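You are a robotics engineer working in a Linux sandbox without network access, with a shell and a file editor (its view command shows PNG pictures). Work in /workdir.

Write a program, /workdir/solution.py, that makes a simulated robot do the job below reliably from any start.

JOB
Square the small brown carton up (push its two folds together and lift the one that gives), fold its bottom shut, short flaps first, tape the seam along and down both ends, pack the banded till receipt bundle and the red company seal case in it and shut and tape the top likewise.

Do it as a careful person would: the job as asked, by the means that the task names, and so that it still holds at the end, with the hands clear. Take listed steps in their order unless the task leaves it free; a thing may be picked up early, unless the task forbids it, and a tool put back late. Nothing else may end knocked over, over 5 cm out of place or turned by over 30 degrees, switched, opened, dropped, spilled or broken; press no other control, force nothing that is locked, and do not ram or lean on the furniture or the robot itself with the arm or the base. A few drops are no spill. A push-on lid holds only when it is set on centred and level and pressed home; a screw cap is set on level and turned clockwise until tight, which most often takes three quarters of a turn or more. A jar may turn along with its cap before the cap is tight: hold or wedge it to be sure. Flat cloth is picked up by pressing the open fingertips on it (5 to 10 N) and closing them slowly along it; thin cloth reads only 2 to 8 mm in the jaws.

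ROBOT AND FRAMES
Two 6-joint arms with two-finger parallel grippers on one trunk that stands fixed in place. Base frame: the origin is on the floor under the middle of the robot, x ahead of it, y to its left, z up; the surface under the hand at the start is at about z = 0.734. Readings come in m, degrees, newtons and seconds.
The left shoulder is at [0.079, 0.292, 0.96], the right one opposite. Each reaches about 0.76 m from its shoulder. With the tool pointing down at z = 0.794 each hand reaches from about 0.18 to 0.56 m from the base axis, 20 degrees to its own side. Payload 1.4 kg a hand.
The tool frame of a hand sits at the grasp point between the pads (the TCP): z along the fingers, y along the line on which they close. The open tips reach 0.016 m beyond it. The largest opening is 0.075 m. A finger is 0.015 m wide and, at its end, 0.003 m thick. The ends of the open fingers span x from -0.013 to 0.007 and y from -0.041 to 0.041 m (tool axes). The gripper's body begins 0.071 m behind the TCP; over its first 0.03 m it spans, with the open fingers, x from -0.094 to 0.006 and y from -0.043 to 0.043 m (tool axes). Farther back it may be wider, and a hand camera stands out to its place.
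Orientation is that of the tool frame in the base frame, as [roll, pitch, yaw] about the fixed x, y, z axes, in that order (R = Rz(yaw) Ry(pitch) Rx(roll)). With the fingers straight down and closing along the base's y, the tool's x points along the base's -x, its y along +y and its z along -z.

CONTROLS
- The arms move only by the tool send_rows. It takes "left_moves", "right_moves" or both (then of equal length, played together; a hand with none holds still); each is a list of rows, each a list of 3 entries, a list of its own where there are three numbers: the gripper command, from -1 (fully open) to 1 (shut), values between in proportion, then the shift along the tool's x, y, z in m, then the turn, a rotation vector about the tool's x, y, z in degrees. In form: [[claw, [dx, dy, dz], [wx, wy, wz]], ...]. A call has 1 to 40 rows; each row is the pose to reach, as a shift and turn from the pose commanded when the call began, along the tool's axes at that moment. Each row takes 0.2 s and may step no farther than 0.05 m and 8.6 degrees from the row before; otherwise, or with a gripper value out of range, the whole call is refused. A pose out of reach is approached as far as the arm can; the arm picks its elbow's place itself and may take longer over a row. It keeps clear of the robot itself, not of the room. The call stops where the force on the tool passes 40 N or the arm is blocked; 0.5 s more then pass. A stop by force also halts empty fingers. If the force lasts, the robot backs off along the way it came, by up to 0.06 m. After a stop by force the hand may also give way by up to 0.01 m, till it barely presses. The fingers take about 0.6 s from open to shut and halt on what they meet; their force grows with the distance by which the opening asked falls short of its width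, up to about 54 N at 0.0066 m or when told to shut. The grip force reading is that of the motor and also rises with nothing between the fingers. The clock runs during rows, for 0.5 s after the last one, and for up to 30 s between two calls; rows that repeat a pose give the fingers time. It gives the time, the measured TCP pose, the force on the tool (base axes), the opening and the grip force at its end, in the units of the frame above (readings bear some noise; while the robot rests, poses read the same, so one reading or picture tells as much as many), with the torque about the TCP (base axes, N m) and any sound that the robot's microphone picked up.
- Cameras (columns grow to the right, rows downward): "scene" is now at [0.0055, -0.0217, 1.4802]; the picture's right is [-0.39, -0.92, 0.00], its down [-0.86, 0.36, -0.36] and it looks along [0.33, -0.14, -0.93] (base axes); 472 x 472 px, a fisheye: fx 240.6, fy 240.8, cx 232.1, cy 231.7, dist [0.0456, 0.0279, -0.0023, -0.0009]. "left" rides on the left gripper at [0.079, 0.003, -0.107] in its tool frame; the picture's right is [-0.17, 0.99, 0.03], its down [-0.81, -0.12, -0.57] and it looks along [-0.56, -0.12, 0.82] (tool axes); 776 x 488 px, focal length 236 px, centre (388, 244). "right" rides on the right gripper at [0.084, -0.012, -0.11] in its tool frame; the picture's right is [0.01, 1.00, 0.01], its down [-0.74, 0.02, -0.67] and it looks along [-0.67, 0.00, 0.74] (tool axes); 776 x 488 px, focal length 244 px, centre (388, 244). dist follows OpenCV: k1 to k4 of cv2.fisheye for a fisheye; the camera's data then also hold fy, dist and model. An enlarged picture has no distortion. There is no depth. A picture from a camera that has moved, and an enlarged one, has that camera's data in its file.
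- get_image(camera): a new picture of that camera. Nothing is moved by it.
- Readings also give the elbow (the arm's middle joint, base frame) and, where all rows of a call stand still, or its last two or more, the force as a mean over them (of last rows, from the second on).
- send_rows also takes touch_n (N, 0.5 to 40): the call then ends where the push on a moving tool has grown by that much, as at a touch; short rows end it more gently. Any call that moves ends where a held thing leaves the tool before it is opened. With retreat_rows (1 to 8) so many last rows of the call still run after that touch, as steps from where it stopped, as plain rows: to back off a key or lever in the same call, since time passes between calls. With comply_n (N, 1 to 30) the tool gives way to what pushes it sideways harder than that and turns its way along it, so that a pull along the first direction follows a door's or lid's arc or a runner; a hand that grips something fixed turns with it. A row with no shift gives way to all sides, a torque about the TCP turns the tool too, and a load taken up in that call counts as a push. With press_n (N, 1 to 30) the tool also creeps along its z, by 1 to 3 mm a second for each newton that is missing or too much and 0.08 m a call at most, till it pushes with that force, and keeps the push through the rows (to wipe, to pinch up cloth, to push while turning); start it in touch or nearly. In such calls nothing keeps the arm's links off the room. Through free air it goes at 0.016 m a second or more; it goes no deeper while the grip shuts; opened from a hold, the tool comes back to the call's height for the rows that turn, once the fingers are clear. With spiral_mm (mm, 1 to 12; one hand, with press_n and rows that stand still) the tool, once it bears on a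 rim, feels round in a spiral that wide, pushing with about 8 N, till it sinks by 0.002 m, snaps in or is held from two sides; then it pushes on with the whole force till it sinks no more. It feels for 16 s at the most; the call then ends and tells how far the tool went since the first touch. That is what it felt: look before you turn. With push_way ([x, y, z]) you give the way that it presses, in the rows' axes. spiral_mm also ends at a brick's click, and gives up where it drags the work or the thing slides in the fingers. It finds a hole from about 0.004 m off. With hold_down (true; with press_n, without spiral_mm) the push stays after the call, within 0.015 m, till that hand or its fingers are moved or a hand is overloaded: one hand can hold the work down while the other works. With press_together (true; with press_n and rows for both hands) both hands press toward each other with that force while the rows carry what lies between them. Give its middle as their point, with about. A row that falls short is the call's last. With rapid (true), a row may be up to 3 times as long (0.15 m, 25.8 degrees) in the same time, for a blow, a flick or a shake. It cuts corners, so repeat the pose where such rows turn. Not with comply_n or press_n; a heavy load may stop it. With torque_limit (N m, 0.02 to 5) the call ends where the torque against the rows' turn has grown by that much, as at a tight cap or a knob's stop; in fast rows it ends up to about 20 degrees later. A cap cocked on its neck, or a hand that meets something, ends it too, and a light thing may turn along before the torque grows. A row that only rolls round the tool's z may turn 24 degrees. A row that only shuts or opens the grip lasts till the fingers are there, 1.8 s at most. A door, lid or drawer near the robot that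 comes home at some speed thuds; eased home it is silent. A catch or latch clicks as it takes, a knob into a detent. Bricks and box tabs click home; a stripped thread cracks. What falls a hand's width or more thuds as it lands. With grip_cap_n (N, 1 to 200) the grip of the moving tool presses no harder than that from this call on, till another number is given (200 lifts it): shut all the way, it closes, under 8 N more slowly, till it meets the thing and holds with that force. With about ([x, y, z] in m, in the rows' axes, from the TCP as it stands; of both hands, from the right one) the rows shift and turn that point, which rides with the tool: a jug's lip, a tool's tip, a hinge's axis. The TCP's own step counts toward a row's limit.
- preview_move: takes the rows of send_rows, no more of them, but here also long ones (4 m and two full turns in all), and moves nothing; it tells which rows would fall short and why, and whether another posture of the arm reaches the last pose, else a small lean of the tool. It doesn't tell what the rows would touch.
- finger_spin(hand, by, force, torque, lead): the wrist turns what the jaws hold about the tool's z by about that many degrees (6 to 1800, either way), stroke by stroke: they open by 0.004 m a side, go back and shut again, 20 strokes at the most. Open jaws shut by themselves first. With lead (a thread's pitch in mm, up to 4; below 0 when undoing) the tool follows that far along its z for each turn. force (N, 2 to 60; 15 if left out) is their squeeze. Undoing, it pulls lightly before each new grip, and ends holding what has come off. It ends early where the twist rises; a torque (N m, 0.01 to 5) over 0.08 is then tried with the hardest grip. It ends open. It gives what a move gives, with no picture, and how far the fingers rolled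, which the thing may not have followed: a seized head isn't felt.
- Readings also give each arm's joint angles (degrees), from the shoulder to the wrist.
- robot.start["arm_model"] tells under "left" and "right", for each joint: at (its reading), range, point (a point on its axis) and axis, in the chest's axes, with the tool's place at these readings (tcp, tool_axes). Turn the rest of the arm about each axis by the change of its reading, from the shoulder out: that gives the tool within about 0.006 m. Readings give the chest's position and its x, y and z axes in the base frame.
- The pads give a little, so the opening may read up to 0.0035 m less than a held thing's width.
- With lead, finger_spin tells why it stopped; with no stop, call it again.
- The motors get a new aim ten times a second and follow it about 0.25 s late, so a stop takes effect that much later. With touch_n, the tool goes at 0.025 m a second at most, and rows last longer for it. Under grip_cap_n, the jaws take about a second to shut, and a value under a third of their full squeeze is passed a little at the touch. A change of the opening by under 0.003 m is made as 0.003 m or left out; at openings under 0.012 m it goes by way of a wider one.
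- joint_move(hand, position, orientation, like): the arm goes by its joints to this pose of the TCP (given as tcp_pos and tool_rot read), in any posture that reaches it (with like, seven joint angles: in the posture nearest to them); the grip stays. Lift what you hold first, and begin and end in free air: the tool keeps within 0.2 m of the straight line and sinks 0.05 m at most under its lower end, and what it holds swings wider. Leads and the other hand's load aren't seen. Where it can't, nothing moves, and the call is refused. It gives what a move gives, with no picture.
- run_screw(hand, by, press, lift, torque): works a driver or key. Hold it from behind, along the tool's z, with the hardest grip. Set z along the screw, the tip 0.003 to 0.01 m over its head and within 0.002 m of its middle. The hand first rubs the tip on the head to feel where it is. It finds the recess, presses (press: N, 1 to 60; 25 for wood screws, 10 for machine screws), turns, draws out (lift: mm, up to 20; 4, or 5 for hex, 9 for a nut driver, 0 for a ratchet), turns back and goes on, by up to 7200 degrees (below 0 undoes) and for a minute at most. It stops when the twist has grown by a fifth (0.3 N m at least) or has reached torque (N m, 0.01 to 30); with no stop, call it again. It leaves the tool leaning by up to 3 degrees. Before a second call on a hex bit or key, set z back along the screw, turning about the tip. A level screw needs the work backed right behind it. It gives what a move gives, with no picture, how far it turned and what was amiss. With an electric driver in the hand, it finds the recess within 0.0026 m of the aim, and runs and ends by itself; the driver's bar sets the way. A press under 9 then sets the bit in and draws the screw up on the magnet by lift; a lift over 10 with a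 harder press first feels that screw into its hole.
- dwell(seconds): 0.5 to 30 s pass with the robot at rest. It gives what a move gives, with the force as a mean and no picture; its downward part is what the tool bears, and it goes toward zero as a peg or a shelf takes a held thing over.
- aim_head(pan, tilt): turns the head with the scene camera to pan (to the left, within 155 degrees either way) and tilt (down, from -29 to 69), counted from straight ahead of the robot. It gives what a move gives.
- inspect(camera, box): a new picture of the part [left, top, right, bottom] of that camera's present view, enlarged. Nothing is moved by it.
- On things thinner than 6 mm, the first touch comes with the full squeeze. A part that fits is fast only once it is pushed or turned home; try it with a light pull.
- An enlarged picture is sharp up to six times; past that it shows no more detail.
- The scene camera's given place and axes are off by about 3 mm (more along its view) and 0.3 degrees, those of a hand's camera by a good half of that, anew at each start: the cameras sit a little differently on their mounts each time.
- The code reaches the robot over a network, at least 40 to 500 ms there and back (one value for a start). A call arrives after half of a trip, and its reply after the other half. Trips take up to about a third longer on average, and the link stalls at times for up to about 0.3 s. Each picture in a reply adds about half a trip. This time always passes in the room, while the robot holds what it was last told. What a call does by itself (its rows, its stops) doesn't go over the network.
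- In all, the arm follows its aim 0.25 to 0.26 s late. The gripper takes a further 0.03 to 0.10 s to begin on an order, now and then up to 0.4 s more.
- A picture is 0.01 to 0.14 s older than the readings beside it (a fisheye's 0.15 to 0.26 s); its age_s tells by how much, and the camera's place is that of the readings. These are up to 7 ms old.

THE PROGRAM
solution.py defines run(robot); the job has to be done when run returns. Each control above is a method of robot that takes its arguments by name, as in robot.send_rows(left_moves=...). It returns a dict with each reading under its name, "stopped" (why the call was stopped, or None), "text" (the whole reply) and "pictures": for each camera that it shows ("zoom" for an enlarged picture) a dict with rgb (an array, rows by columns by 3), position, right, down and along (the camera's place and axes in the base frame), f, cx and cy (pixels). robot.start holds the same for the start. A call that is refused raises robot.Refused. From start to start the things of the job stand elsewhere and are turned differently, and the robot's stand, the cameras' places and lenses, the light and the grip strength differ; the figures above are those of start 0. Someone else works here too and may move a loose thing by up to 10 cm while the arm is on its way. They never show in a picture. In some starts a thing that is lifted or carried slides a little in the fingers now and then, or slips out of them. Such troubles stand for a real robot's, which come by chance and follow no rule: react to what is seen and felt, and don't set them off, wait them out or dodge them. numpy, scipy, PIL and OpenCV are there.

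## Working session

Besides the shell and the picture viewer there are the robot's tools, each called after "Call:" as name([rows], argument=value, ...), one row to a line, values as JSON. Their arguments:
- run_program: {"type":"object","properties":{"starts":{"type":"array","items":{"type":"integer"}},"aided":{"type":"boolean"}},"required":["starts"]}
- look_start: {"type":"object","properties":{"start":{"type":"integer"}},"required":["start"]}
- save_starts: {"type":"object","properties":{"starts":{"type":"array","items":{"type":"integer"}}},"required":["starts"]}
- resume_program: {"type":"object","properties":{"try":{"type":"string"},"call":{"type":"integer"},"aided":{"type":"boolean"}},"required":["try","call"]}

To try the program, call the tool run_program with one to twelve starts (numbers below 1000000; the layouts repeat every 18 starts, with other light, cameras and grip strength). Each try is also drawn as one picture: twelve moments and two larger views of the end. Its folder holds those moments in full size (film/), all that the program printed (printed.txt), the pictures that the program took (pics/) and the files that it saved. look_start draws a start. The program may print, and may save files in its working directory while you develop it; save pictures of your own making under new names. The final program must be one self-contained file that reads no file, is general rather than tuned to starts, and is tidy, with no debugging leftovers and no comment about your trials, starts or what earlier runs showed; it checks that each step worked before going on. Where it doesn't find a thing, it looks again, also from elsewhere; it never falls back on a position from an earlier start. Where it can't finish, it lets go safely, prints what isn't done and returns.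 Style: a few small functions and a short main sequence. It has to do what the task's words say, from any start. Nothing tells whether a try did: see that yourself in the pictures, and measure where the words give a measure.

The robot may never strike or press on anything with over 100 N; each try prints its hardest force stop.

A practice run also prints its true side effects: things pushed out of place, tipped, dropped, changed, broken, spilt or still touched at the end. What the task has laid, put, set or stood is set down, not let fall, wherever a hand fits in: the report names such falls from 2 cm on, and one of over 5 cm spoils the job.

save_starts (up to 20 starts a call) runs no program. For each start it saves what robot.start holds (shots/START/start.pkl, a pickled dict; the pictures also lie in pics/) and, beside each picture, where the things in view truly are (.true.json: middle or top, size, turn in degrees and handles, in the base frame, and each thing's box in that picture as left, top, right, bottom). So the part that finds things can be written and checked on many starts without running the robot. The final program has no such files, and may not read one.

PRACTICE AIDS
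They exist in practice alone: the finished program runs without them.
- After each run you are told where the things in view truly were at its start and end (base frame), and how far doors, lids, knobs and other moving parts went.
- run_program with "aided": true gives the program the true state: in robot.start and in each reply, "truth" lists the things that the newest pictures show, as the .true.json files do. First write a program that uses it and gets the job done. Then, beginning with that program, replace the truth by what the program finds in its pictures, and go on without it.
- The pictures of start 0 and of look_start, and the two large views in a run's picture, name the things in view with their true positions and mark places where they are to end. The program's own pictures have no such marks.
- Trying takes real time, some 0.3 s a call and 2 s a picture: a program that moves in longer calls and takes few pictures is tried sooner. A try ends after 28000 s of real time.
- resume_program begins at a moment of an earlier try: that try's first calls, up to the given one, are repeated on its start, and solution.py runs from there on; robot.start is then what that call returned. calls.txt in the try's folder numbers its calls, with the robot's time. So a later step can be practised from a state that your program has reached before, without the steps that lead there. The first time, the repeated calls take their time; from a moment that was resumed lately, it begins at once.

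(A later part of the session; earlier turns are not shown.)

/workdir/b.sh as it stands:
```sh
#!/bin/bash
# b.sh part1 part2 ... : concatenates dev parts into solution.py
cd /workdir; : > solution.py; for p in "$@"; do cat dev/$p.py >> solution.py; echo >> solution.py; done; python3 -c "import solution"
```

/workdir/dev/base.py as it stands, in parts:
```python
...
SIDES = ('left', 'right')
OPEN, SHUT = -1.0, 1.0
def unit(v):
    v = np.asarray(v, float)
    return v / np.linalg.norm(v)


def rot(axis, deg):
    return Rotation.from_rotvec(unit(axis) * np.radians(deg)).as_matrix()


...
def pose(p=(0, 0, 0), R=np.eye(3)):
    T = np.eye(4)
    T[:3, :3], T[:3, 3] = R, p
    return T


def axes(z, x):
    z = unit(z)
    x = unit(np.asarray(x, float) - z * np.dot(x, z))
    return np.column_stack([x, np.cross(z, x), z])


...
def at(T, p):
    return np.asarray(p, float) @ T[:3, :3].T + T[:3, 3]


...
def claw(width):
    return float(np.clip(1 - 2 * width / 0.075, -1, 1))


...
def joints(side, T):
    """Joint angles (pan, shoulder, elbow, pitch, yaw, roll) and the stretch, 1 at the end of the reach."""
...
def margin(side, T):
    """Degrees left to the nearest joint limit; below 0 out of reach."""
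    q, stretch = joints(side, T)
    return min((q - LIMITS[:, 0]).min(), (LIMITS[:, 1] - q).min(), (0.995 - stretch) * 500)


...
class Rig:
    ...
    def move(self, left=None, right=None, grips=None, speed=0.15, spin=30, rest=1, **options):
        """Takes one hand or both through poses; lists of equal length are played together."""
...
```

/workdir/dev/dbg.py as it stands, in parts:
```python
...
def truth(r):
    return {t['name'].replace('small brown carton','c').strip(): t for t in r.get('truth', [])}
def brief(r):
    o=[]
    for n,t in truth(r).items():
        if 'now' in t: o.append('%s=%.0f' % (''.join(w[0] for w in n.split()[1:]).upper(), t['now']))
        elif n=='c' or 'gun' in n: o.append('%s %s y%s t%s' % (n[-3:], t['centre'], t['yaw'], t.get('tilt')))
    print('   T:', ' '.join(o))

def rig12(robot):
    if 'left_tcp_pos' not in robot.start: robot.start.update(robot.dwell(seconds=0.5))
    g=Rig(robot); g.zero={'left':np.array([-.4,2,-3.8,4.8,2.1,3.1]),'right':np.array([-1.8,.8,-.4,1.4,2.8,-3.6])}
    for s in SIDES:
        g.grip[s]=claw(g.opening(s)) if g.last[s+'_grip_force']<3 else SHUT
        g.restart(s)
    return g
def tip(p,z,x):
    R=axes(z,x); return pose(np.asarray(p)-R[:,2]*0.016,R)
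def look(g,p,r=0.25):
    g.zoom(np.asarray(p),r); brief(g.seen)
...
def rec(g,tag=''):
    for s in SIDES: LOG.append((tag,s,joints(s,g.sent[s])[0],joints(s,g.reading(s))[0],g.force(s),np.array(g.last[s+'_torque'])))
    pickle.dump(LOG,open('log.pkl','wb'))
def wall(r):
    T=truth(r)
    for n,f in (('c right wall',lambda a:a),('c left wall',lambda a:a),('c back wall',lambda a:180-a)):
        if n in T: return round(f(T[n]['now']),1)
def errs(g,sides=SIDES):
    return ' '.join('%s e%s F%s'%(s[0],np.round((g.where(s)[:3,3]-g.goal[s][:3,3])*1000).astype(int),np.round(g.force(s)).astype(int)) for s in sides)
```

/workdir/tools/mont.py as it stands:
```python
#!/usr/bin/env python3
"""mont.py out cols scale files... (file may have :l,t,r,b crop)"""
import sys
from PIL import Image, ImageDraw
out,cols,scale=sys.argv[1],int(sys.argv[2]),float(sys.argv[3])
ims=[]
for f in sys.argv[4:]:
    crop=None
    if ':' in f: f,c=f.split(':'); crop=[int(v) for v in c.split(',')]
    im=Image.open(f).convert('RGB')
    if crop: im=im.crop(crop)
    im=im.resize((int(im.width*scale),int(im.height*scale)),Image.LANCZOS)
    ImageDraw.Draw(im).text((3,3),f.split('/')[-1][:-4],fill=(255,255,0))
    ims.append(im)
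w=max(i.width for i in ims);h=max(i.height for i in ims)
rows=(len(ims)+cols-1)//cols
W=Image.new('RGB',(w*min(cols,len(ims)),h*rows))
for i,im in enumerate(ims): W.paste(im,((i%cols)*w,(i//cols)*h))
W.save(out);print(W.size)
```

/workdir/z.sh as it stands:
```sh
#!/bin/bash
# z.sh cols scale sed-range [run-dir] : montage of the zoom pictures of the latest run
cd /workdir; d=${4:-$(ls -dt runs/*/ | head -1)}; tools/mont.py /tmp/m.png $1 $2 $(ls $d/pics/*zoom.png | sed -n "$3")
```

Call:
resume_program(try="010_start12", call=39, aided=true)

```text
start 12: the program ran to its end; ended at 223 s after 25 calls; force stops 0; side effects: the hand isn't clear of returns bundle; picture: runs/011_start12/film.png
truly, at the start (base frame, m): small brown carton middle [0.396, 0.0, 0.738], turned -90.0 degrees; banded till receipt bundle middle [0.459, 0.316, 0.761], turned 58.0 degrees; small brown carton inside top [0.352, 0.0, 0.815], turned -90.0 degrees; red company seal case middle [0.366, 0.337, 0.755], turned 81.0 degrees; red tape gun middle [0.381, -0.451, 0.765], turned 17.0 degrees; small brown carton right wall middle [0.397, -0.18, 0.741], turned to 2.0 degrees (shut 90.0, open 0.0); small brown carton right bottom flap middle [0.312, -0.18, 0.741], turned to -0.0 degrees (shut 90.0, open 0.0); small brown carton right top flap middle [0.482, -0.18, 0.741], turned to -0.0 degrees (shut 90.0, open 0.0); small brown carton back wall middle [0.397, -0.15, 0.747], turned to 178.0 degrees (shut 90.0, open 0.0); small brown carton back bottom flap middle [0.308, -0.15, 0.747], turned to 0.0 degrees (shut 90.0, open 0.0); small brown carton back top flap middle [0.486, -0.149, 0.747], turned to 0.0 degrees (shut 90.0, open 0.0); outgoing goods tray middle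 [0.437, 0.282, 0.742], turned 104.0 degrees
truly, at the end (base frame, m): small brown carton middle [0.403, 0.015, 0.738], turned -86.0 degrees; banded till receipt bundle middle [0.458, 0.318, 0.761], turned 58.0 degrees; small brown carton inside top [0.358, 0.012, 0.815], turned -86.0 degrees; red company seal case middle [0.366, 0.34, 0.755], turned 81.0 degrees; small brown carton left wall middle [0.4, 0.058, 0.783], turned to 33.5 degrees (shut 90.0, open 0.0); small brown carton left top flap middle [0.485, 0.064, 0.783], turned to 0.0 degrees (shut 90.0, open 0.0); small brown carton left bottom flap middle [0.315, 0.052, 0.783], turned to 0.0 degrees (shut 90.0, open 0.0); small brown carton right wall middle [0.414, -0.154, 0.78], turned to 33.5 degrees (shut 90.0, open 0.0); small brown carton back wall middle [0.411, -0.11, 0.825], turned to 146.5 degrees (shut 90.0, open 0.0); small brown carton front top flap middle [0.492, 0.021, 0.738], turned to 0.1 degrees (shut 90.0, open 0.0); small brown carton front bottom flap middle [0.314, 0.009, 0.738], turned to 0.1 degrees (shut 90.0, open 0.0); small brown carton right bottom flap middle [0.33, -0.159, 0.78], turned to -0.1 degrees (shut 90.0, open 0.0); outgoing goods tray middle [0.436, 0.284, 0.742], turned 103.0 degrees; small brown carton right top flap middle [0.499, -0.148, 0.78], turned to -0.1 degrees (shut 90.0, open 0.0); small brown carton back bottom flap middle [0.323, -0.116, 0.825], turned to 0.1 degrees (shut 90.0, open 0.0); small brown carton back top flap middle [0.5, -0.104, 0.825], turned to 0.1 degrees (shut 90.0, open 0.0)
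truly, parts that move: small brown carton right wall turns from 90 (shut) to 0 (open) degrees: 2 at the start, 2 to 90.6 on the way, 33.5 at the end; small brown carton right bottom flap turns from 90 (shut) to 0 (open) degrees: -0 at the start, -0.1 to -0 on the way, -0.1 at the end; small brown carton right top flap turns from 90 (shut) to 0 (open) degrees: -0 at the start, -0.1 to -0 on the way, -0.1 at the end; small brown carton back wall turns from 90 (shut) to 0 (open) degrees: 178 at the start, 89.4 to 178 on the way, 146.5 at the end; small brown carton back bottom flap turns from 90 (shut) to 0 (open) degrees: 0 at the start, 0 to 0.1 on the way, 0.1 at the end; small brown carton back top flap turns from 90 (shut) to 0 (open) degrees: 0 at the start, 0 to 0.1 on the way, 0.1 at the end; small brown carton left wall turns from 90 (shut) to 0 (open) degrees: 13.6 at the start, 7.3 to 90.6 on the way, 33.5 at the end; small brown carton left top flap turns from 90 (shut) to 0 (open) degrees: 0 at the start, 0 to 0 on the way, 0 at the end
   T: c [0.4, 0.011, 0.74] y-87.0 t1 LW=91 RW=91 LTF=0 LBF=0 RTF=-0 BW=89 RBF=-0 BTF=0 BBF=0 FBF=0
free 36.2 36.2
arc 105 l e[ 0  3 -3] F[2 0 4] r e[ 0 -2 -3] F[ 7 -2 -1] 49.3
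free 35.8 35.8 35.8
arc 120 l e[ 1  6 -1] F[1 3 4] r e[  8 -19  10] F[  2 -14   9] 39.2
free 32.8 32.8 32.8
arc 130 l e[ 2 10  0] F[0 6 5] r e[ 17 -29  22] F[  0 -20  16] 27.9
free 33.5 33.5 33.5
   T: c [0.403, 0.015, 0.738] y-86.0 t0 LW=34 LTF=0 LBF=0 RW=34 BW=146 FTF=0 FBF=0 RBF=-0 BBF=0 BTF=0 gun [0.381, -0.451, 0.765] y17.0 t0
```

```bash
cd /workdir; cat > dev/e3.py <<'E'
def run(robot):
    g=rig12(robot)
    C=pose([0.400,0.010,0.736],rot(Z,-88)); u,v=C[:3,0],C[:3,1]
    mid=at(C,[0.0,0,0.08])
    L=lambda a,h,t=45: tip(at(C,[a,0,h]),u*np.sin(np.radians(t))-Z*np.cos(np.radians(t)),-v)
    R=lambda a,h,t=55,b=0: tip(at(C,[a,b,h]),-u*np.sin(np.radians(t))-Z*np.cos(np.radians(t)),-v)
    look(g,mid)
    def arc(a,out=0):
        a=np.radians(a); p=np.array([0.21+0.15*np.cos(a),0.15*np.sin(a)]); p=p+unit(p)*out; return R(p[0]-0.105,0.004+p[1])
    a0=90
    for a1,hold in ((91,30),(125,0.5),(125,30)):
        g.move(left=L(-0.104,0.002,55),right=[arc(a) for a in np.linspace(a0,a1,10)],speed=0.06); print('arc',a1,errs(g),wall(g.last)); rec(g)
        robot.dwell(seconds=hold)
        for a in np.arange(a1-10,20,-10):
            g.move(right=arc(a,0.002),speed=0.1); print('   ',a,wall(g.last),truth(g.last)['c']['tilt'],errs(g))
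            if wall(g.last)>a+8: break
        g.move(right=arc(a,0.03),speed=0.1)
        print('free',wall(g.last),wall(robot.dwell(seconds=10)))
        a0=wall(g.last); c=truth(g.last)['c']; C[:2,3]=c['centre'][:2]
        g.move(left=L(-0.104,0.002,55),right=[arc(a0,0.03),arc(a0,0)],speed=0.06)
    look(g,mid)
E
./b.sh base dbg e3
```

```text
(no output)
```

Call:
resume_program(try="010_start12", call=39, aided=true)

```text
start 12: the program ran to its end; ended at 191 s after 43 calls; force stops 0; side effects: returns back is still touched; returns left is still touched; picture: runs/012_start12/film.png
truly, at the start (base frame, m): small brown carton middle [0.396, 0.0, 0.738], turned -90.0 degrees; banded till receipt bundle middle [0.459, 0.316, 0.761], turned 58.0 degrees; small brown carton inside top [0.352, 0.0, 0.815], turned -90.0 degrees; red company seal case middle [0.366, 0.337, 0.755], turned 81.0 degrees; red tape gun middle [0.381, -0.451, 0.765], turned 17.0 degrees; small brown carton right wall middle [0.397, -0.18, 0.741], turned to 2.0 degrees (shut 90.0, open 0.0); small brown carton right bottom flap middle [0.312, -0.18, 0.741], turned to -0.0 degrees (shut 90.0, open 0.0); small brown carton right top flap middle [0.482, -0.18, 0.741], turned to -0.0 degrees (shut 90.0, open 0.0); small brown carton back wall middle [0.397, -0.15, 0.747], turned to 178.0 degrees (shut 90.0, open 0.0); small brown carton back bottom flap middle [0.308, -0.15, 0.747], turned to 0.0 degrees (shut 90.0, open 0.0); small brown carton back top flap middle [0.486, -0.149, 0.747], turned to 0.0 degrees (shut 90.0, open 0.0); outgoing goods tray middle [0.437, 0.282, 0.742], turned 104.0 degrees
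truly, at the end (base frame, m): small brown carton middle [0.399, -0.005, 0.738], turned -88.0 degrees; banded till receipt bundle middle [0.459, 0.318, 0.761], turned 58.0 degrees; small brown carton inside top [0.354, -0.007, 0.815], turned -88.0 degrees; red company seal case middle [0.366, 0.339, 0.755], turned 81.0 degrees; small brown carton left wall middle [0.395, 0.092, 0.815], turned to 82.0 degrees (shut 90.0, open 0.0); small brown carton right wall middle [0.403, -0.122, 0.814], turned to 82.0 degrees (shut 90.0, open 0.0); small brown carton left bottom flap middle [0.31, 0.088, 0.815], turned to 0.1 degrees (shut 90.0, open 0.0); small brown carton left top flap middle [0.48, 0.094, 0.814], turned to 1.2 degrees (shut 90.0, open 0.0); small brown carton back wall middle [0.4, -0.025, 0.89], turned to 98.0 degrees (shut 90.0, open 0.0); small brown carton right bottom flap middle [0.319, -0.125, 0.814], turned to -0.0 degrees (shut 90.0, open 0.0); small brown carton right top flap middle [0.488, -0.118, 0.814], turned to -0.0 degrees (shut 90.0, open 0.0); small brown carton back bottom flap middle [0.311, -0.029, 0.89], turned to 0.1 degrees (shut 90.0, open 0.0); small brown carton back top flap middle [0.488, -0.022, 0.891], turned to -0.6 degrees (shut 90.0, open 0.0); small brown carton front bottom flap middle [0.31, -0.008, 0.738], turned to 0.4 degrees (shut 90.0, open 0.0); outgoing goods tray middle [0.437, 0.283, 0.742], turned 103.0 degrees; carton leaflet middle [0.698, -0.124, 0.869], turned -82.0 degrees
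truly, parts that move: small brown carton right wall turns from 90 (shut) to 0 (open) degrees: 2 at the start, 2 to 127.7 on the way, 82 at the end; small brown carton right bottom flap turns from 90 (shut) to 0 (open) degrees: -0 at the start, -0.1 to -0 on the way, -0 at the end; small brown carton right top flap turns from 90 (shut) to 0 (open) degrees: -0 at the start, -0.1 to -0 on the way, -0 at the end; small brown carton back wall turns from 90 (shut) to 0 (open) degrees: 178 at the start, 52.3 to 178 on the way, 98 at the end; small brown carton back bottom flap turns from 90 (shut) to 0 (open) degrees: 0 at the start, 0 to 0.1 on the way, 0.1 at the end; small brown carton back top flap turns from 90 (shut) to 0 (open) degrees: 0 at the start, -0.6 to 0 on the way, -0.6 at the end; small brown carton left wall turns from 90 (shut) to 0 (open) degrees: 90.4 at the start, 23.8 to 127.7 on the way, 82 at the end; small brown carton left top flap turns from 90 (shut) to 0 (open) degrees: 0 at the start, 0 to 4.1 on the way, 1.2 at the end
   T: c [0.4, 0.011, 0.74] y-87.0 t1 LW=91 RW=91 LTF=0 LBF=0 RTF=-0 BW=89 RBF=-0 BTF=0 BBF=0 FBF=0
arc 91 l e[ 3  4 -2] F[1 0 4] r e[ 3 -2  1] F[ 4 -4  1] 92.6
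    81 82.1 1 l e[ 3  4 -2] F[ 1 -2  4] r e[ 1 -4 -1] F[-10   1   0]
    71 72.9 1 l e[ 3  4 -2] F[2 0 4] r e[ 1 -2 -1] F[-9  2  0]
    61 63.2 1 l e[ 3  4 -2] F[0 0 4] r e[ 1 -2 -1] F[-9  3  2]
    51 53.3 1 l e[ 3  4 -2] F[0 0 4] r e[ 1 -2  0] F[-10   4   0]
    41 43.8 1 l e[ 2  4 -2] F[0 0 2] r e[ 1 -1  2] F[-9  3  2]
    31 33.9 1 l e[ 2  4 -2] F[0 0 3] r e[ 0 -2  3] F[-10   4   3]
    21 23.8 1 l e[ 2  4 -2] F[1 0 4] r e[ 2 -2  3] F[-8  3  3]
free 26.1 26.1
arc 125 l e[ 1  4 -2] F[2 1 2] r e[-2 -4  4] F[ 0 -3  6] 126.8
    115 117.5 0 l e[ 1  4 -2] F[1 1 3] r e[ 1 -1 -1] F[ 2  1 -4]
    105 107.4 0 l e[ 1  4 -2] F[2 0 3] r e[2 0 0] F[ 0  1 -5]
    95 97.5 0 l e[ 1  4 -2] F[1 0 2] r e[0 0 0] F[-3  2 -4]
    85 72.2 0 l e[ 1  4 -2] F[2 0 2] r e[2 0 4] F[-10   3  -1]
    75 69.7 0 l e[ 1  4 -2] F[2 0 2] r e[-1 -1 -1] F[-9  3  0]
    65 63.0 0 l e[ 1  4 -2] F[1 1 1] r e[ 0  0 -1] F[-9  3  0]
    55 54.5 0 l e[ 1  4 -2] F[1 2 3] r e[2 1 0] F[-6  3  0]
    45 45.0 0 l e[ 1  4 -2] F[1 1 2] r e[1 0 1] F[-9  5  2]
    35 41.8 7 l e[ 1  4 -2] F[1 1 2] r e[1 1 1] F[-8  4  2]
    25 41.3 18 l e[ 1  4 -2] F[1 1 2] r e[1 0 0] F[-7  5  2]
free 45.1 45.1
arc 125 l e[ 0  4 -2] F[-2  2  4] r e[-2 -7  0] F[ 0 -5  5] 127.3
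    115 119.8 0 l e[-1  4 -2] F[-4  1  3] r e[ 0 -2 -4] F[-1  1 -5]
    105 109.5 0 l e[-1  4 -2] F[-2  1  4] r e[ 2 -2 -2] F[ 0  2 -5]
    95 99.9 0 l e[-1  4 -2] F[-3  2  4] r e[ 1 -1 -1] F[ 0  1 -4]
    85 89.3 0 l e[-1  4 -2] F[-3  1  3] r e[ 3 -1  2] F[-7  1  0]
    75 82.2 0 l e[-1  4 -2] F[-4  1  3] r e[1 0 0] F[-9  3  0]
    65 82.1 0 l e[-1  4 -2] F[-2  2  4] r e[ 1 -1 -1] F[-10   3   0]
free 82.1 82.1
   T: c [0.399, -0.005, 0.738] y-88.0 t0 LW=82 RW=82 LBF=0 LTF=1 BW=98 RBF=-0 RTF=-0 BBF=0 BTF=-1 FBF=0
```

```bash
cd /workdir; tools/mont.py /tmp/m.png 2 1 $(ls runs/012_start12/pics/*zoom.png | tail -1) $(ls runs/012_start12/film/*.png | tail -1); grep -n dwell runs/012_start12/calls.txt | tr '\n' ';'
```

```text
(1280, 472)
45:45 79.5 s dwell;54:54 99.6 s dwell;57:57 108.8 s dwell;69:69 132.5 s dwell;72:72 170.1 s dwell;80:80 188.8 s dwell;
```

View /tmp/m.png

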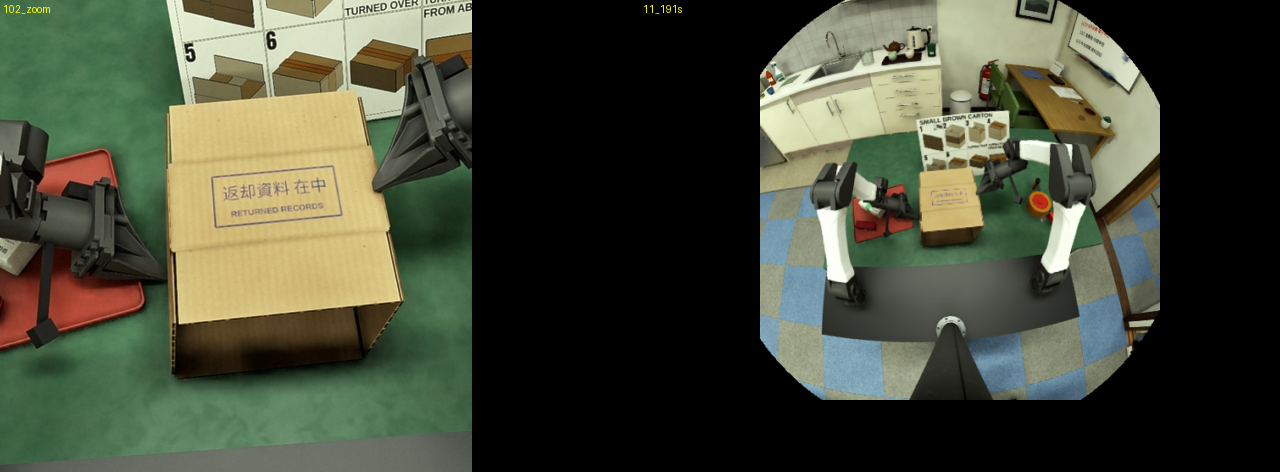

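```bash
cd /workdir
cat > dev/e3.py <<'E'
def run(robot):
    g=rig12(robot)
    C=pose([0.400,0.010,0.736],rot(Z,-88)); u,v=C[:3,0],C[:3,1]
    mid=at(C,[0.0,0,0.08])
    L=lambda a,h,t=45: tip(at(C,[a,0,h]),u*np.sin(np.radians(t))-Z*np.cos(np.radians(t)),-v)
    R=lambda a,h,t=55,b=0: tip(at(C,[a,b,h]),-u*np.sin(np.radians(t))-Z*np.cos(np.radians(t)),-v)
    look(g,mid)
    g.move(right=R(0.30,0.16)); print('free',wall(g.last))
    def arc(a,out=0):
        d=0.012/np.tan(np.radians(a/2))-0.004; t=np.interp(a,[36,90,140],[65,48,25])
        a=np.radians(a); p=np.array([0.21+0.15*np.cos(a),0.15*np.sin(a)]); p=p+np.array([np.cos(a/2),np.sin(a/2)])*(out-d); return R(p[0]-0.105,0.004+p[1],t)
    for a1,hold in ((90,30),(118,0.5),(118,0.5),(118,30),(135,0.5),(145,0.5),(152,0.5)):
        a0=wall(g.last); c=truth(g.last)['c']; C[:2,3]=c['centre'][:2]
        g.move(left=[L(-0.12,0.02),L(-0.108,0.001)],right=[arc(a0,0.05),arc(a0,0)],grips=dict(right=claw(0.024)),speed=0.1)
        g.move(left=L(-0.105,0.001,52),right=[arc(a) for a in np.linspace(a0,min(a1,118),10)],speed=0.06)
        if a1>118:
            g.move(left=[L(-0.2,0.06,52),L(-0.28,0.12,52)])
            g.move(right=[arc(a) for a in np.linspace(118,a1,5)],speed=0.06)
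        print('arc',a1,errs(g),wall(g.last)); rec(g)
        robot.dwell(seconds=hold)
        g.move(right=[arc(a) for a in np.linspace(a1,a1-20,3)]+[arc(a1-30,0.06),R(0.26,0.2)],speed=0.1)
        print('free',wall(g.last),wall(robot.dwell(seconds=20)))
        if wall(g.last)>88: break
    look(g,mid)
E
./b.sh base dbg e3
```

```text
(no output)
```

Call:
resume_program(try="010_start12", call=39, aided=true)

```text
start 12: the program ran to its end; ended at 312 s after 40 calls; force stops 0; side effects: none; picture: runs/013_start12/film.png
truly, at the start (base frame, m): small brown carton middle [0.396, 0.0, 0.738], turned -90.0 degrees; banded till receipt bundle middle [0.459, 0.316, 0.761], turned 58.0 degrees; small brown carton inside top [0.352, 0.0, 0.815], turned -90.0 degrees; red company seal case middle [0.366, 0.337, 0.755], turned 81.0 degrees; red tape gun middle [0.381, -0.451, 0.765], turned 17.0 degrees; small brown carton right wall middle [0.397, -0.18, 0.741], turned to 2.0 degrees (shut 90.0, open 0.0); small brown carton right bottom flap middle [0.312, -0.18, 0.741], turned to -0.0 degrees (shut 90.0, open 0.0); small brown carton right top flap middle [0.482, -0.18, 0.741], turned to -0.0 degrees (shut 90.0, open 0.0); small brown carton back wall middle [0.397, -0.15, 0.747], turned to 178.0 degrees (shut 90.0, open 0.0); small brown carton back bottom flap middle [0.308, -0.15, 0.747], turned to 0.0 degrees (shut 90.0, open 0.0); small brown carton back top flap middle [0.486, -0.149, 0.747], turned to 0.0 degrees (shut 90.0, open 0.0); outgoing goods tray middle [0.437, 0.282, 0.742], turned 104.0 degrees
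truly, at the end (base frame, m): small brown carton middle [0.412, 0.023, 0.738], turned -85.0 degrees; banded till receipt bundle middle [0.462, 0.329, 0.761], turned 56.0 degrees; small brown carton inside top [0.367, 0.019, 0.815], turned -85.0 degrees; red company seal case middle [0.37, 0.353, 0.755], turned 80.0 degrees; outgoing goods tray middle [0.439, 0.296, 0.742], turned 101.0 degrees; small brown carton left wall middle [0.403, 0.128, 0.815], turned to 88.9 degrees (shut 90.0, open 0.0); small brown carton left top flap middle [0.488, 0.134, 0.815], turned to 1.3 degrees (shut 90.0, open 0.0); small brown carton left bottom flap middle [0.319, 0.121, 0.815], turned to 0.5 degrees (shut 90.0, open 0.0); small brown carton right wall middle [0.421, -0.085, 0.815], turned to 88.9 degrees (shut 90.0, open 0.0); small brown carton right bottom flap middle [0.336, -0.092, 0.815], turned to -0.1 degrees (shut 90.0, open 0.0); small brown carton right top flap middle [0.505, -0.078, 0.815], turned to -0.1 degrees (shut 90.0, open 0.0); red tape gun middle [0.381, -0.451, 0.765], turned 17.0 degrees; small brown carton back wall middle [0.412, 0.02, 0.892], turned to 91.1 degrees (shut 90.0, open 0.0); small brown carton back top flap middle [0.501, 0.027, 0.892], turned to 0.1 degrees (shut 90.0, open 0.0); small brown carton back bottom flap middle [0.324, 0.013, 0.892], turned to 0.1 degrees (shut 90.0, open 0.0); carton leaflet middle [0.698, -0.124, 0.869], turned -82.0 degrees
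truly, parts that move: small brown carton right wall turns from 90 (shut) to 0 (open) degrees: 2 at the start, 2 to 135 on the way, 88.9 at the end; small brown carton right bottom flap turns from 90 (shut) to 0 (open) degrees: -0 at the start, -0.1 to -0 on the way, -0.1 at the end; small brown carton right top flap turns from 90 (shut) to 0 (open) degrees: -0 at the start, -0.1 to -0 on the way, -0.1 at the end; small brown carton back wall turns from 90 (shut) to 0 (open) degrees: 178 at the start, 45 to 178 on the way, 91.1 at the end; small brown carton back bottom flap turns from 90 (shut) to 0 (open) degrees: 0 at the start, 0 to 0.1 on the way, 0.1 at the end; small brown carton back top flap turns from 90 (shut) to 0 (open) degrees: 0 at the start, 0 to 0.1 on the way, 0.1 at the end; small brown carton left wall turns from 90 (shut) to 0 (open) degrees: 90.4 at the start, 35.7 to 135 on the way, 88.9 at the end; small brown carton left top flap turns from 90 (shut) to 0 (open) degrees: 0 at the start, 0 to 2.7 on the way, 1.3 at the end
   T: c [0.4, 0.011, 0.74] y-87.0 t1 LW=91 RW=91 LTF=0 LBF=0 RTF=-0 BW=89 RBF=-0 BTF=0 BBF=0 FBF=0
free 36.2
arc 90 l e[1 9 1] F[0 4 4] r e[ 3 -3  9] F[-3 -3 -1] 85.3
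free 36.4 36.4
arc 118 l e[9 9 1] F[-1  2  4] r e[-1 -3  1] F[-9 -5  0] 116.7
free 59.1 59.1
arc 118 l e[5 4 0] F[-2  1  3] r e[ 0 -4  1] F[-10  -6   0] 118.3
free 65.2 65.2
arc 118 l e[ 5  6 -2] F[-3 -1  3] r e[ 1 -4  1] F[-10  -6   0] 117.5
free 67.8 67.8
arc 135 l e[1 3 0] F[-5 -3 -1] r e[2 0 4] F[-10  -7   1] 132.2
free 81.6 81.6
arc 145 l e[0 2 0] F[-5 -3 -1] r e[ 7 -2 18] F[-9 -9  6] 135.0
free 88.9 88.9
   T: c [0.412, 0.023, 0.738] y-85.0 t0 LW=89 LTF=1 LBF=0 RW=89 RBF=-0 RTF=-0 gun [0.381, -0.451, 0.765] y17.0 t0 BW=91 BTF=0 BBF=0
```

```bash
cd /workdir
cat > /tmp/t.py <<'E'
import sys; sys.path+=['dev']
from base import *
np.set_printoptions(precision=0,suppress=True,linewidth=200)
def tip(p,z,x):
    R=axes(z,x); return pose(np.asarray(p)-R[:,2]*0.016,R)
for x0,x1,y in ((0.41,0.41,-0.03),(0.35,0.35,-0.1),(0.5,0.47,-0.15),(0.52,0.47,-0.2)):
  for s,sg in zip(SIDES,(1,-1)):
    res=[]
    for xs in (1,-1,0):
      best=(-99,)
      for tilt in ((38,45,55) if xs==1 else (50,55,60) if xs==-1 else (33,40,50)):
        for p0 in range(90,150,5):
            n=-sg*Y
            ms=[]
            for t in np.linspace(0,1,7):
                d=rot(Y,p0+80*t)@Z
                z=n*np.sin(np.radians(tilt))+d*np.cos(np.radians(tilt))
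                T=tip([x0+(x1-x0)*t,y+sg*0.107,0.736+0.085+0.04*t+0.04*np.sin(np.pi*t)],z,n*xs if xs else np.cross(Y,d))
                ms.append(margin(s,T))
            best=max(best,(round(min(ms)),tilt,p0,tuple(joints(s,T)[0].round().astype(int).tolist())))
      res.append(best)
    print(x0,y,s,res)
E
python3 /tmp/t.py
```

```text
0.41 -0.03 left [(15, 55, 135, (-7, 49, 91, 66, -59, -101)), (21, 55, 130, (-13, 46, 79, 66, -60, 67)), (23, 50, 125, (-11, 53, 74, 65, -53, -17))]
0.41 -0.03 right [(22, 55, 125, (-2, 47, 94, 66, 54, 87)), (18, 60, 125, (4, 43, 85, 70, 61, -83)), (19, 50, 120, (3, 50, 78, 69, 51, 5))]
0.35 -0.1 left [(-4, 38, 145, (-21, 48, 86, 74, -51, -114)), (23, 50, 140, (-25, 44, 83, 58, -60, 49)), (28, 50, 140, (-21, 52, 83, 58, -60, -33))]
0.35 -0.1 right [(18, 55, 120, (-15, 40, 109, 68, 48, 69)), (6, 60, 125, (-7, 36, 100, 79, 56, -102)), (13, 50, 120, (-7, 42, 94, 71, 47, -10))]
0.5 -0.15 left [(-3, 38, 130, (-23, 70, 36, 84, -46, -119)), (27, 60, 125, (-24, 56, 61, 43, -61, 40)), (26, 50, 110, (-23, 60, 57, 46, -48, -36))]
0.5 -0.15 right [(16, 38, 105, (-14, 48, 76, 71, 36, 73)), (9, 50, 105, (-9, 44, 74, 77, 48, -104)), (12, 50, 100, (-12, 55, 62, 76, 49, -18))]
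0.52 -0.2 left [(-8, 38, 90, (-32, 43, 88, 20, -27, -126)), (31, 60, 120, (-30, 56, 61, 32, -57, 32)), (27, 50, 105, (-29, 60, 55, 38, -44, -42))]
0.52 -0.2 right [(16, 38, 100, (-21, 49, 74, 72, 35, 64)), (-1, 50, 105, (-16, 49, 66, 86, 46, -113)), (12, 33, 100, (-13, 52, 60, 76, 32, -16))]
```

```bash
cd /workdir; tail -1 runs/013_start12/calls.txt; cat > dev/e4.py <<'E'
def lean(p,n,d,tilt):
    """fingertip at p, pointing along d and leaning by tilt towards n; the jaws close in that plane"""
    z=n*np.sin(np.radians(tilt))+d*np.cos(np.radians(tilt)); x=np.cross(n,d)
    return tip(p,z,x*np.sign(x@np.cross(Y,d)))
def run(robot):
    g=rig12(robot); z0=0.736
    c0=np.array([0.412,0.023,z0+0.079]); u0=rot(Z,-85)@X
    c1=np.array([0.40,-0.06,z0+0.126]); 
    look(g,c0)
    def hands(t,out,up=0):
        u=rot(Z,-85-5*t)@X; d=rot(-u,115+88*t)@Z; a=np.radians(90*t)
        c=c0+(c1-c0)*t; c[2]=z0+0.079*np.cos(a)+0.126*np.sin(a)+up
        return [lean(c-sg*u*(0.109+out),sg*u,d,45) for sg in (1,-1)]
    def both(seq,**k):
        print([round(min(margin(s,h[i]) for h in seq)) for i,s in enumerate(SIDES)])
        return g.move([h[0] for h in seq],[h[1] for h in seq],**k)
    both([hands(0,0.04,0.1),hands(0,0.02)],grips=dict(left=SHUT,right=SHUT))
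    both([hands(0,-0.01)],speed=0.04); print(errs(g)); rec(g)
    both([hands(t,-0.01,0.02) for t in np.linspace(0,1,10)],speed=0.08); print(errs(g)); look(g,c1)
    both([hands(1,-0.01,-0.002)],speed=0.04); brief(g.last)
    both([hands(1,0.03,0)],speed=0.06); look(g,c1)
    u=-Y
    def flap(a,r=0.055):
        t=np.interp(a,[0,140],[35,15]); a=np.radians(a)
        return [lean(c1+Z*(0.046+r*np.cos(a))-sg*u*(0.105-r*np.sin(a)),sg*u,-Z,t) for sg in (1,-1)]
    both([flap(-30)]); a0=-30
    for a1 in (90,120,140,155):
        both([flap(a) for a in np.linspace(a0,a1,12)],speed=0.06); print(a1,errs(g)); brief(g.last); rec(g)
        a0=a1-80
        both([flap(a) for a in np.linspace(a1,a0,8)],speed=0.08); look(g,c1)
E
./b.sh base dbg e4
```

```text
79 312.3 s inspect
```

Call:
resume_program(try="013_start12", call=79, aided=true)

```text
start 12: the program ran to its end; ended at 352 s after 24 calls; force stops 0; side effects: none; picture: runs/014_start12/film.png
truly, at the start (base frame, m): small brown carton middle [0.396, 0.0, 0.738], turned -90.0 degrees; banded till receipt bundle middle [0.459, 0.316, 0.761], turned 58.0 degrees; small brown carton inside top [0.352, 0.0, 0.815], turned -90.0 degrees; red company seal case middle [0.366, 0.337, 0.755], turned 81.0 degrees; red tape gun middle [0.381, -0.451, 0.765], turned 17.0 degrees; small brown carton right wall middle [0.397, -0.18, 0.741], turned to 2.0 degrees (shut 90.0, open 0.0); small brown carton right bottom flap middle [0.312, -0.18, 0.741], turned to -0.0 degrees (shut 90.0, open 0.0); small brown carton right top flap middle [0.482, -0.18, 0.741], turned to -0.0 degrees (shut 90.0, open 0.0); small brown carton back wall middle [0.397, -0.15, 0.747], turned to 178.0 degrees (shut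 90.0, open 0.0); small brown carton back bottom flap middle [0.308, -0.15, 0.747], turned to 0.0 degrees (shut 90.0, open 0.0); small brown carton back top flap middle [0.486, -0.149, 0.747], turned to 0.0 degrees (shut 90.0, open 0.0); outgoing goods tray middle [0.437, 0.282, 0.742], turned 104.0 degrees
truly, at the end (base frame, m): small brown carton middle [0.414, 0.044, 0.738], turned -85.0 degrees; banded till receipt bundle middle [0.462, 0.331, 0.761], turned 56.0 degrees; small brown carton inside top [0.369, 0.041, 0.815], turned -85.0 degrees; red company seal case middle [0.37, 0.356, 0.755], turned 79.0 degrees; small brown carton back wall middle [0.42, -0.035, 0.869], turned to 122.2 degrees (shut 90.0, open 0.0); small brown carton back bottom flap middle [0.332, -0.042, 0.869], turned to 0.1 degrees (shut 90.0, open 0.0); small brown carton back top flap middle [0.509, -0.028, 0.869], turned to 0.1 degrees (shut 90.0, open 0.0); small brown carton right wall middle [0.426, -0.102, 0.803], turned to 57.8 degrees (shut 90.0, open 0.0); small brown carton right bottom flap middle [0.341, -0.109, 0.802], turned to -0.1 degrees (shut 90.0, open 0.0); small brown carton left wall middle [0.408, 0.111, 0.804], turned to 57.8 degrees (shut 90.0, open 0.0); small brown carton right top flap middle [0.51, -0.094, 0.802], turned to -0.1 degrees (shut 90.0, open 0.0); small brown carton left bottom flap middle [0.323, 0.104, 0.804], turned to 0.5 degrees (shut 90.0, open 0.0); small brown carton left top flap middle [0.493, 0.117, 0.804], turned to 1.3 degrees (shut 90.0, open 0.0); small brown carton front bottom flap middle [0.325, 0.037, 0.738], turned to 0.5 degrees (shut 90.0, open 0.0); carton leaflet middle [0.698, -0.124, 0.869], turned -82.0 degrees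; outgoing goods tray middle [0.438, 0.299, 0.742], turned 101.0 degrees
truly, parts that move: small brown carton right wall turns from 90 (shut) to 0 (open) degrees: 2 at the start, 2 to 135 on the way, 57.8 at the end; small brown carton right bottom flap turns from 90 (shut) to 0 (open) degrees: -0 at the start, -0.1 to -0 on the way, -0.1 at the end; small brown carton right top flap turns from 90 (shut) to 0 (open) degrees: -0 at the start, -0.1 to -0 on the way, -0.1 at the end; small brown carton back wall turns from 90 (shut) to 0 (open) degrees: 178 at the start, 45 to 178 on the way, 122.2 at the end; small brown carton back bottom flap turns from 90 (shut) to 0 (open) degrees: 0 at the start, 0 to 0.1 on the way, 0.1 at the end; small brown carton back top flap turns from 90 (shut) to 0 (open) degrees: 0 at the start, 0 to 0.1 on the way, 0.1 at the end; small brown carton left wall turns from 90 (shut) to 0 (open) degrees: 90.4 at the start, 35.7 to 135 on the way, 57.8 at the end; small brown carton left top flap turns from 90 (shut) to 0 (open) degrees: 0 at the start, 0 to 2.7 on the way, 1.3 at the end
   T: c [0.412, 0.023, 0.738] y-85.0 t0 LW=89 LTF=1 LBF=0 RW=89 RBF=-0 RTF=-0 gun [0.381, -0.451, 0.765] y17.0 t0 BW=91 BTF=0 BBF=0
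[8, 19]
[8, 18]
l e[ 5  8 -2] F[-3  6  7] r e[  9 -10  -3] F[-2 -7  6]
[15, 9]
l e[ 1 -2  4] F[-12   2   0] r e[ 1 -1 -2] F[-11   2   1]
   T: c [0.416, 0.032, 0.738] y-86.0 t0 BW=112 LW=68 RW=68 BBF=0 BTF=0 RBF=-0 LBF=0 LTF=1 RTF=-0 FBF=0
[29, 13]
   T: c [0.415, 0.036, 0.738] y-86.0 t0 RW=57 BW=123 LW=57 RBF=-0 LBF=0 BBF=0 LTF=1 BTF=0 RTF=-0 FBF=0
[23, 7]
   T: c [0.414, 0.04, 0.738] y-86.0 t0 LW=58 LBF=0 LTF=1 RW=58 BW=122 RBF=-0 BBF=0 BTF=0 RTF=-0 FBF=0 gun [0.381, -0.451, 0.765] y17.0 t0
[28, 17]
[27, 17]
90 l e[ 0 -1 -1] F[-8  5 -2] r e[2 0 0] F[ 1 -2  4]
   T: c [0.414, 0.04, 0.738] y-86.0 t0 BW=122 BBF=0 BTF=0 RW=58 RBF=-0 LW=58 RTF=-0 LBF=0 LTF=1 FBF=0
[27, 19]
   T: c [0.414, 0.04, 0.738] y-86.0 t0 BW=122 BBF=0 BTF=0 LW=58 RW=58 RBF=-0 LBF=0 LTF=1 RTF=-0 FBF=0
[27, 19]
120 l e[0 0 0] F[0 0 3] r e[ 1 -1 -1] F[-1 -2  2]
   T: c [0.414, 0.04, 0.738] y-86.0 t0 BW=122 BBF=0 RW=58 RBF=-0 BTF=0 LW=58 RTF=-0 LBF=0 LTF=1 FBF=0
[27, 22]
   T: c [0.414, 0.04, 0.738] y-86.0 t0 BW=122 BBF=0 BTF=0 RW=58 RBF=-0 LW=58 LBF=0 RTF=-0 LTF=1 FBF=0
[27, 22]
140 l e[ 3 -6  4] F[ 1 -3  5] r e[ 1 -1  0] F[-1  1  3]
   T: c [0.415, 0.041, 0.738] y-86.0 t0 BW=125 RW=55 BBF=0 RBF=-0 BTF=0 LW=55 RTF=-0 LBF=0 LTF=1 FBF=0
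[27, 25]
   T: c [0.415, 0.04, 0.738] y-86.0 t0 BW=122 BBF=0 BTF=0 RW=58 RBF=-0 LW=58 RTF=-0 LBF=0 LTF=1 FBF=0
[27, 25]
155 l e[ 2 -9  4] F[ 9 -6  1] r e[ 1  0 -1] F[1 1 3]
   T: c [0.414, 0.045, 0.738] y-85.0 t0 BW=130 RW=50 RBF=-0 BBF=0 LW=50 BTF=0 LBF=0 RTF=-0 LTF=1 FBF=0
[27, 27]
   T: c [0.414, 0.044, 0.738] y-85.0 t0 BW=122 BBF=0 BTF=0 RW=58 RBF=-0 LW=58 RTF=-0 LBF=0 LTF=1 FBF=0
```

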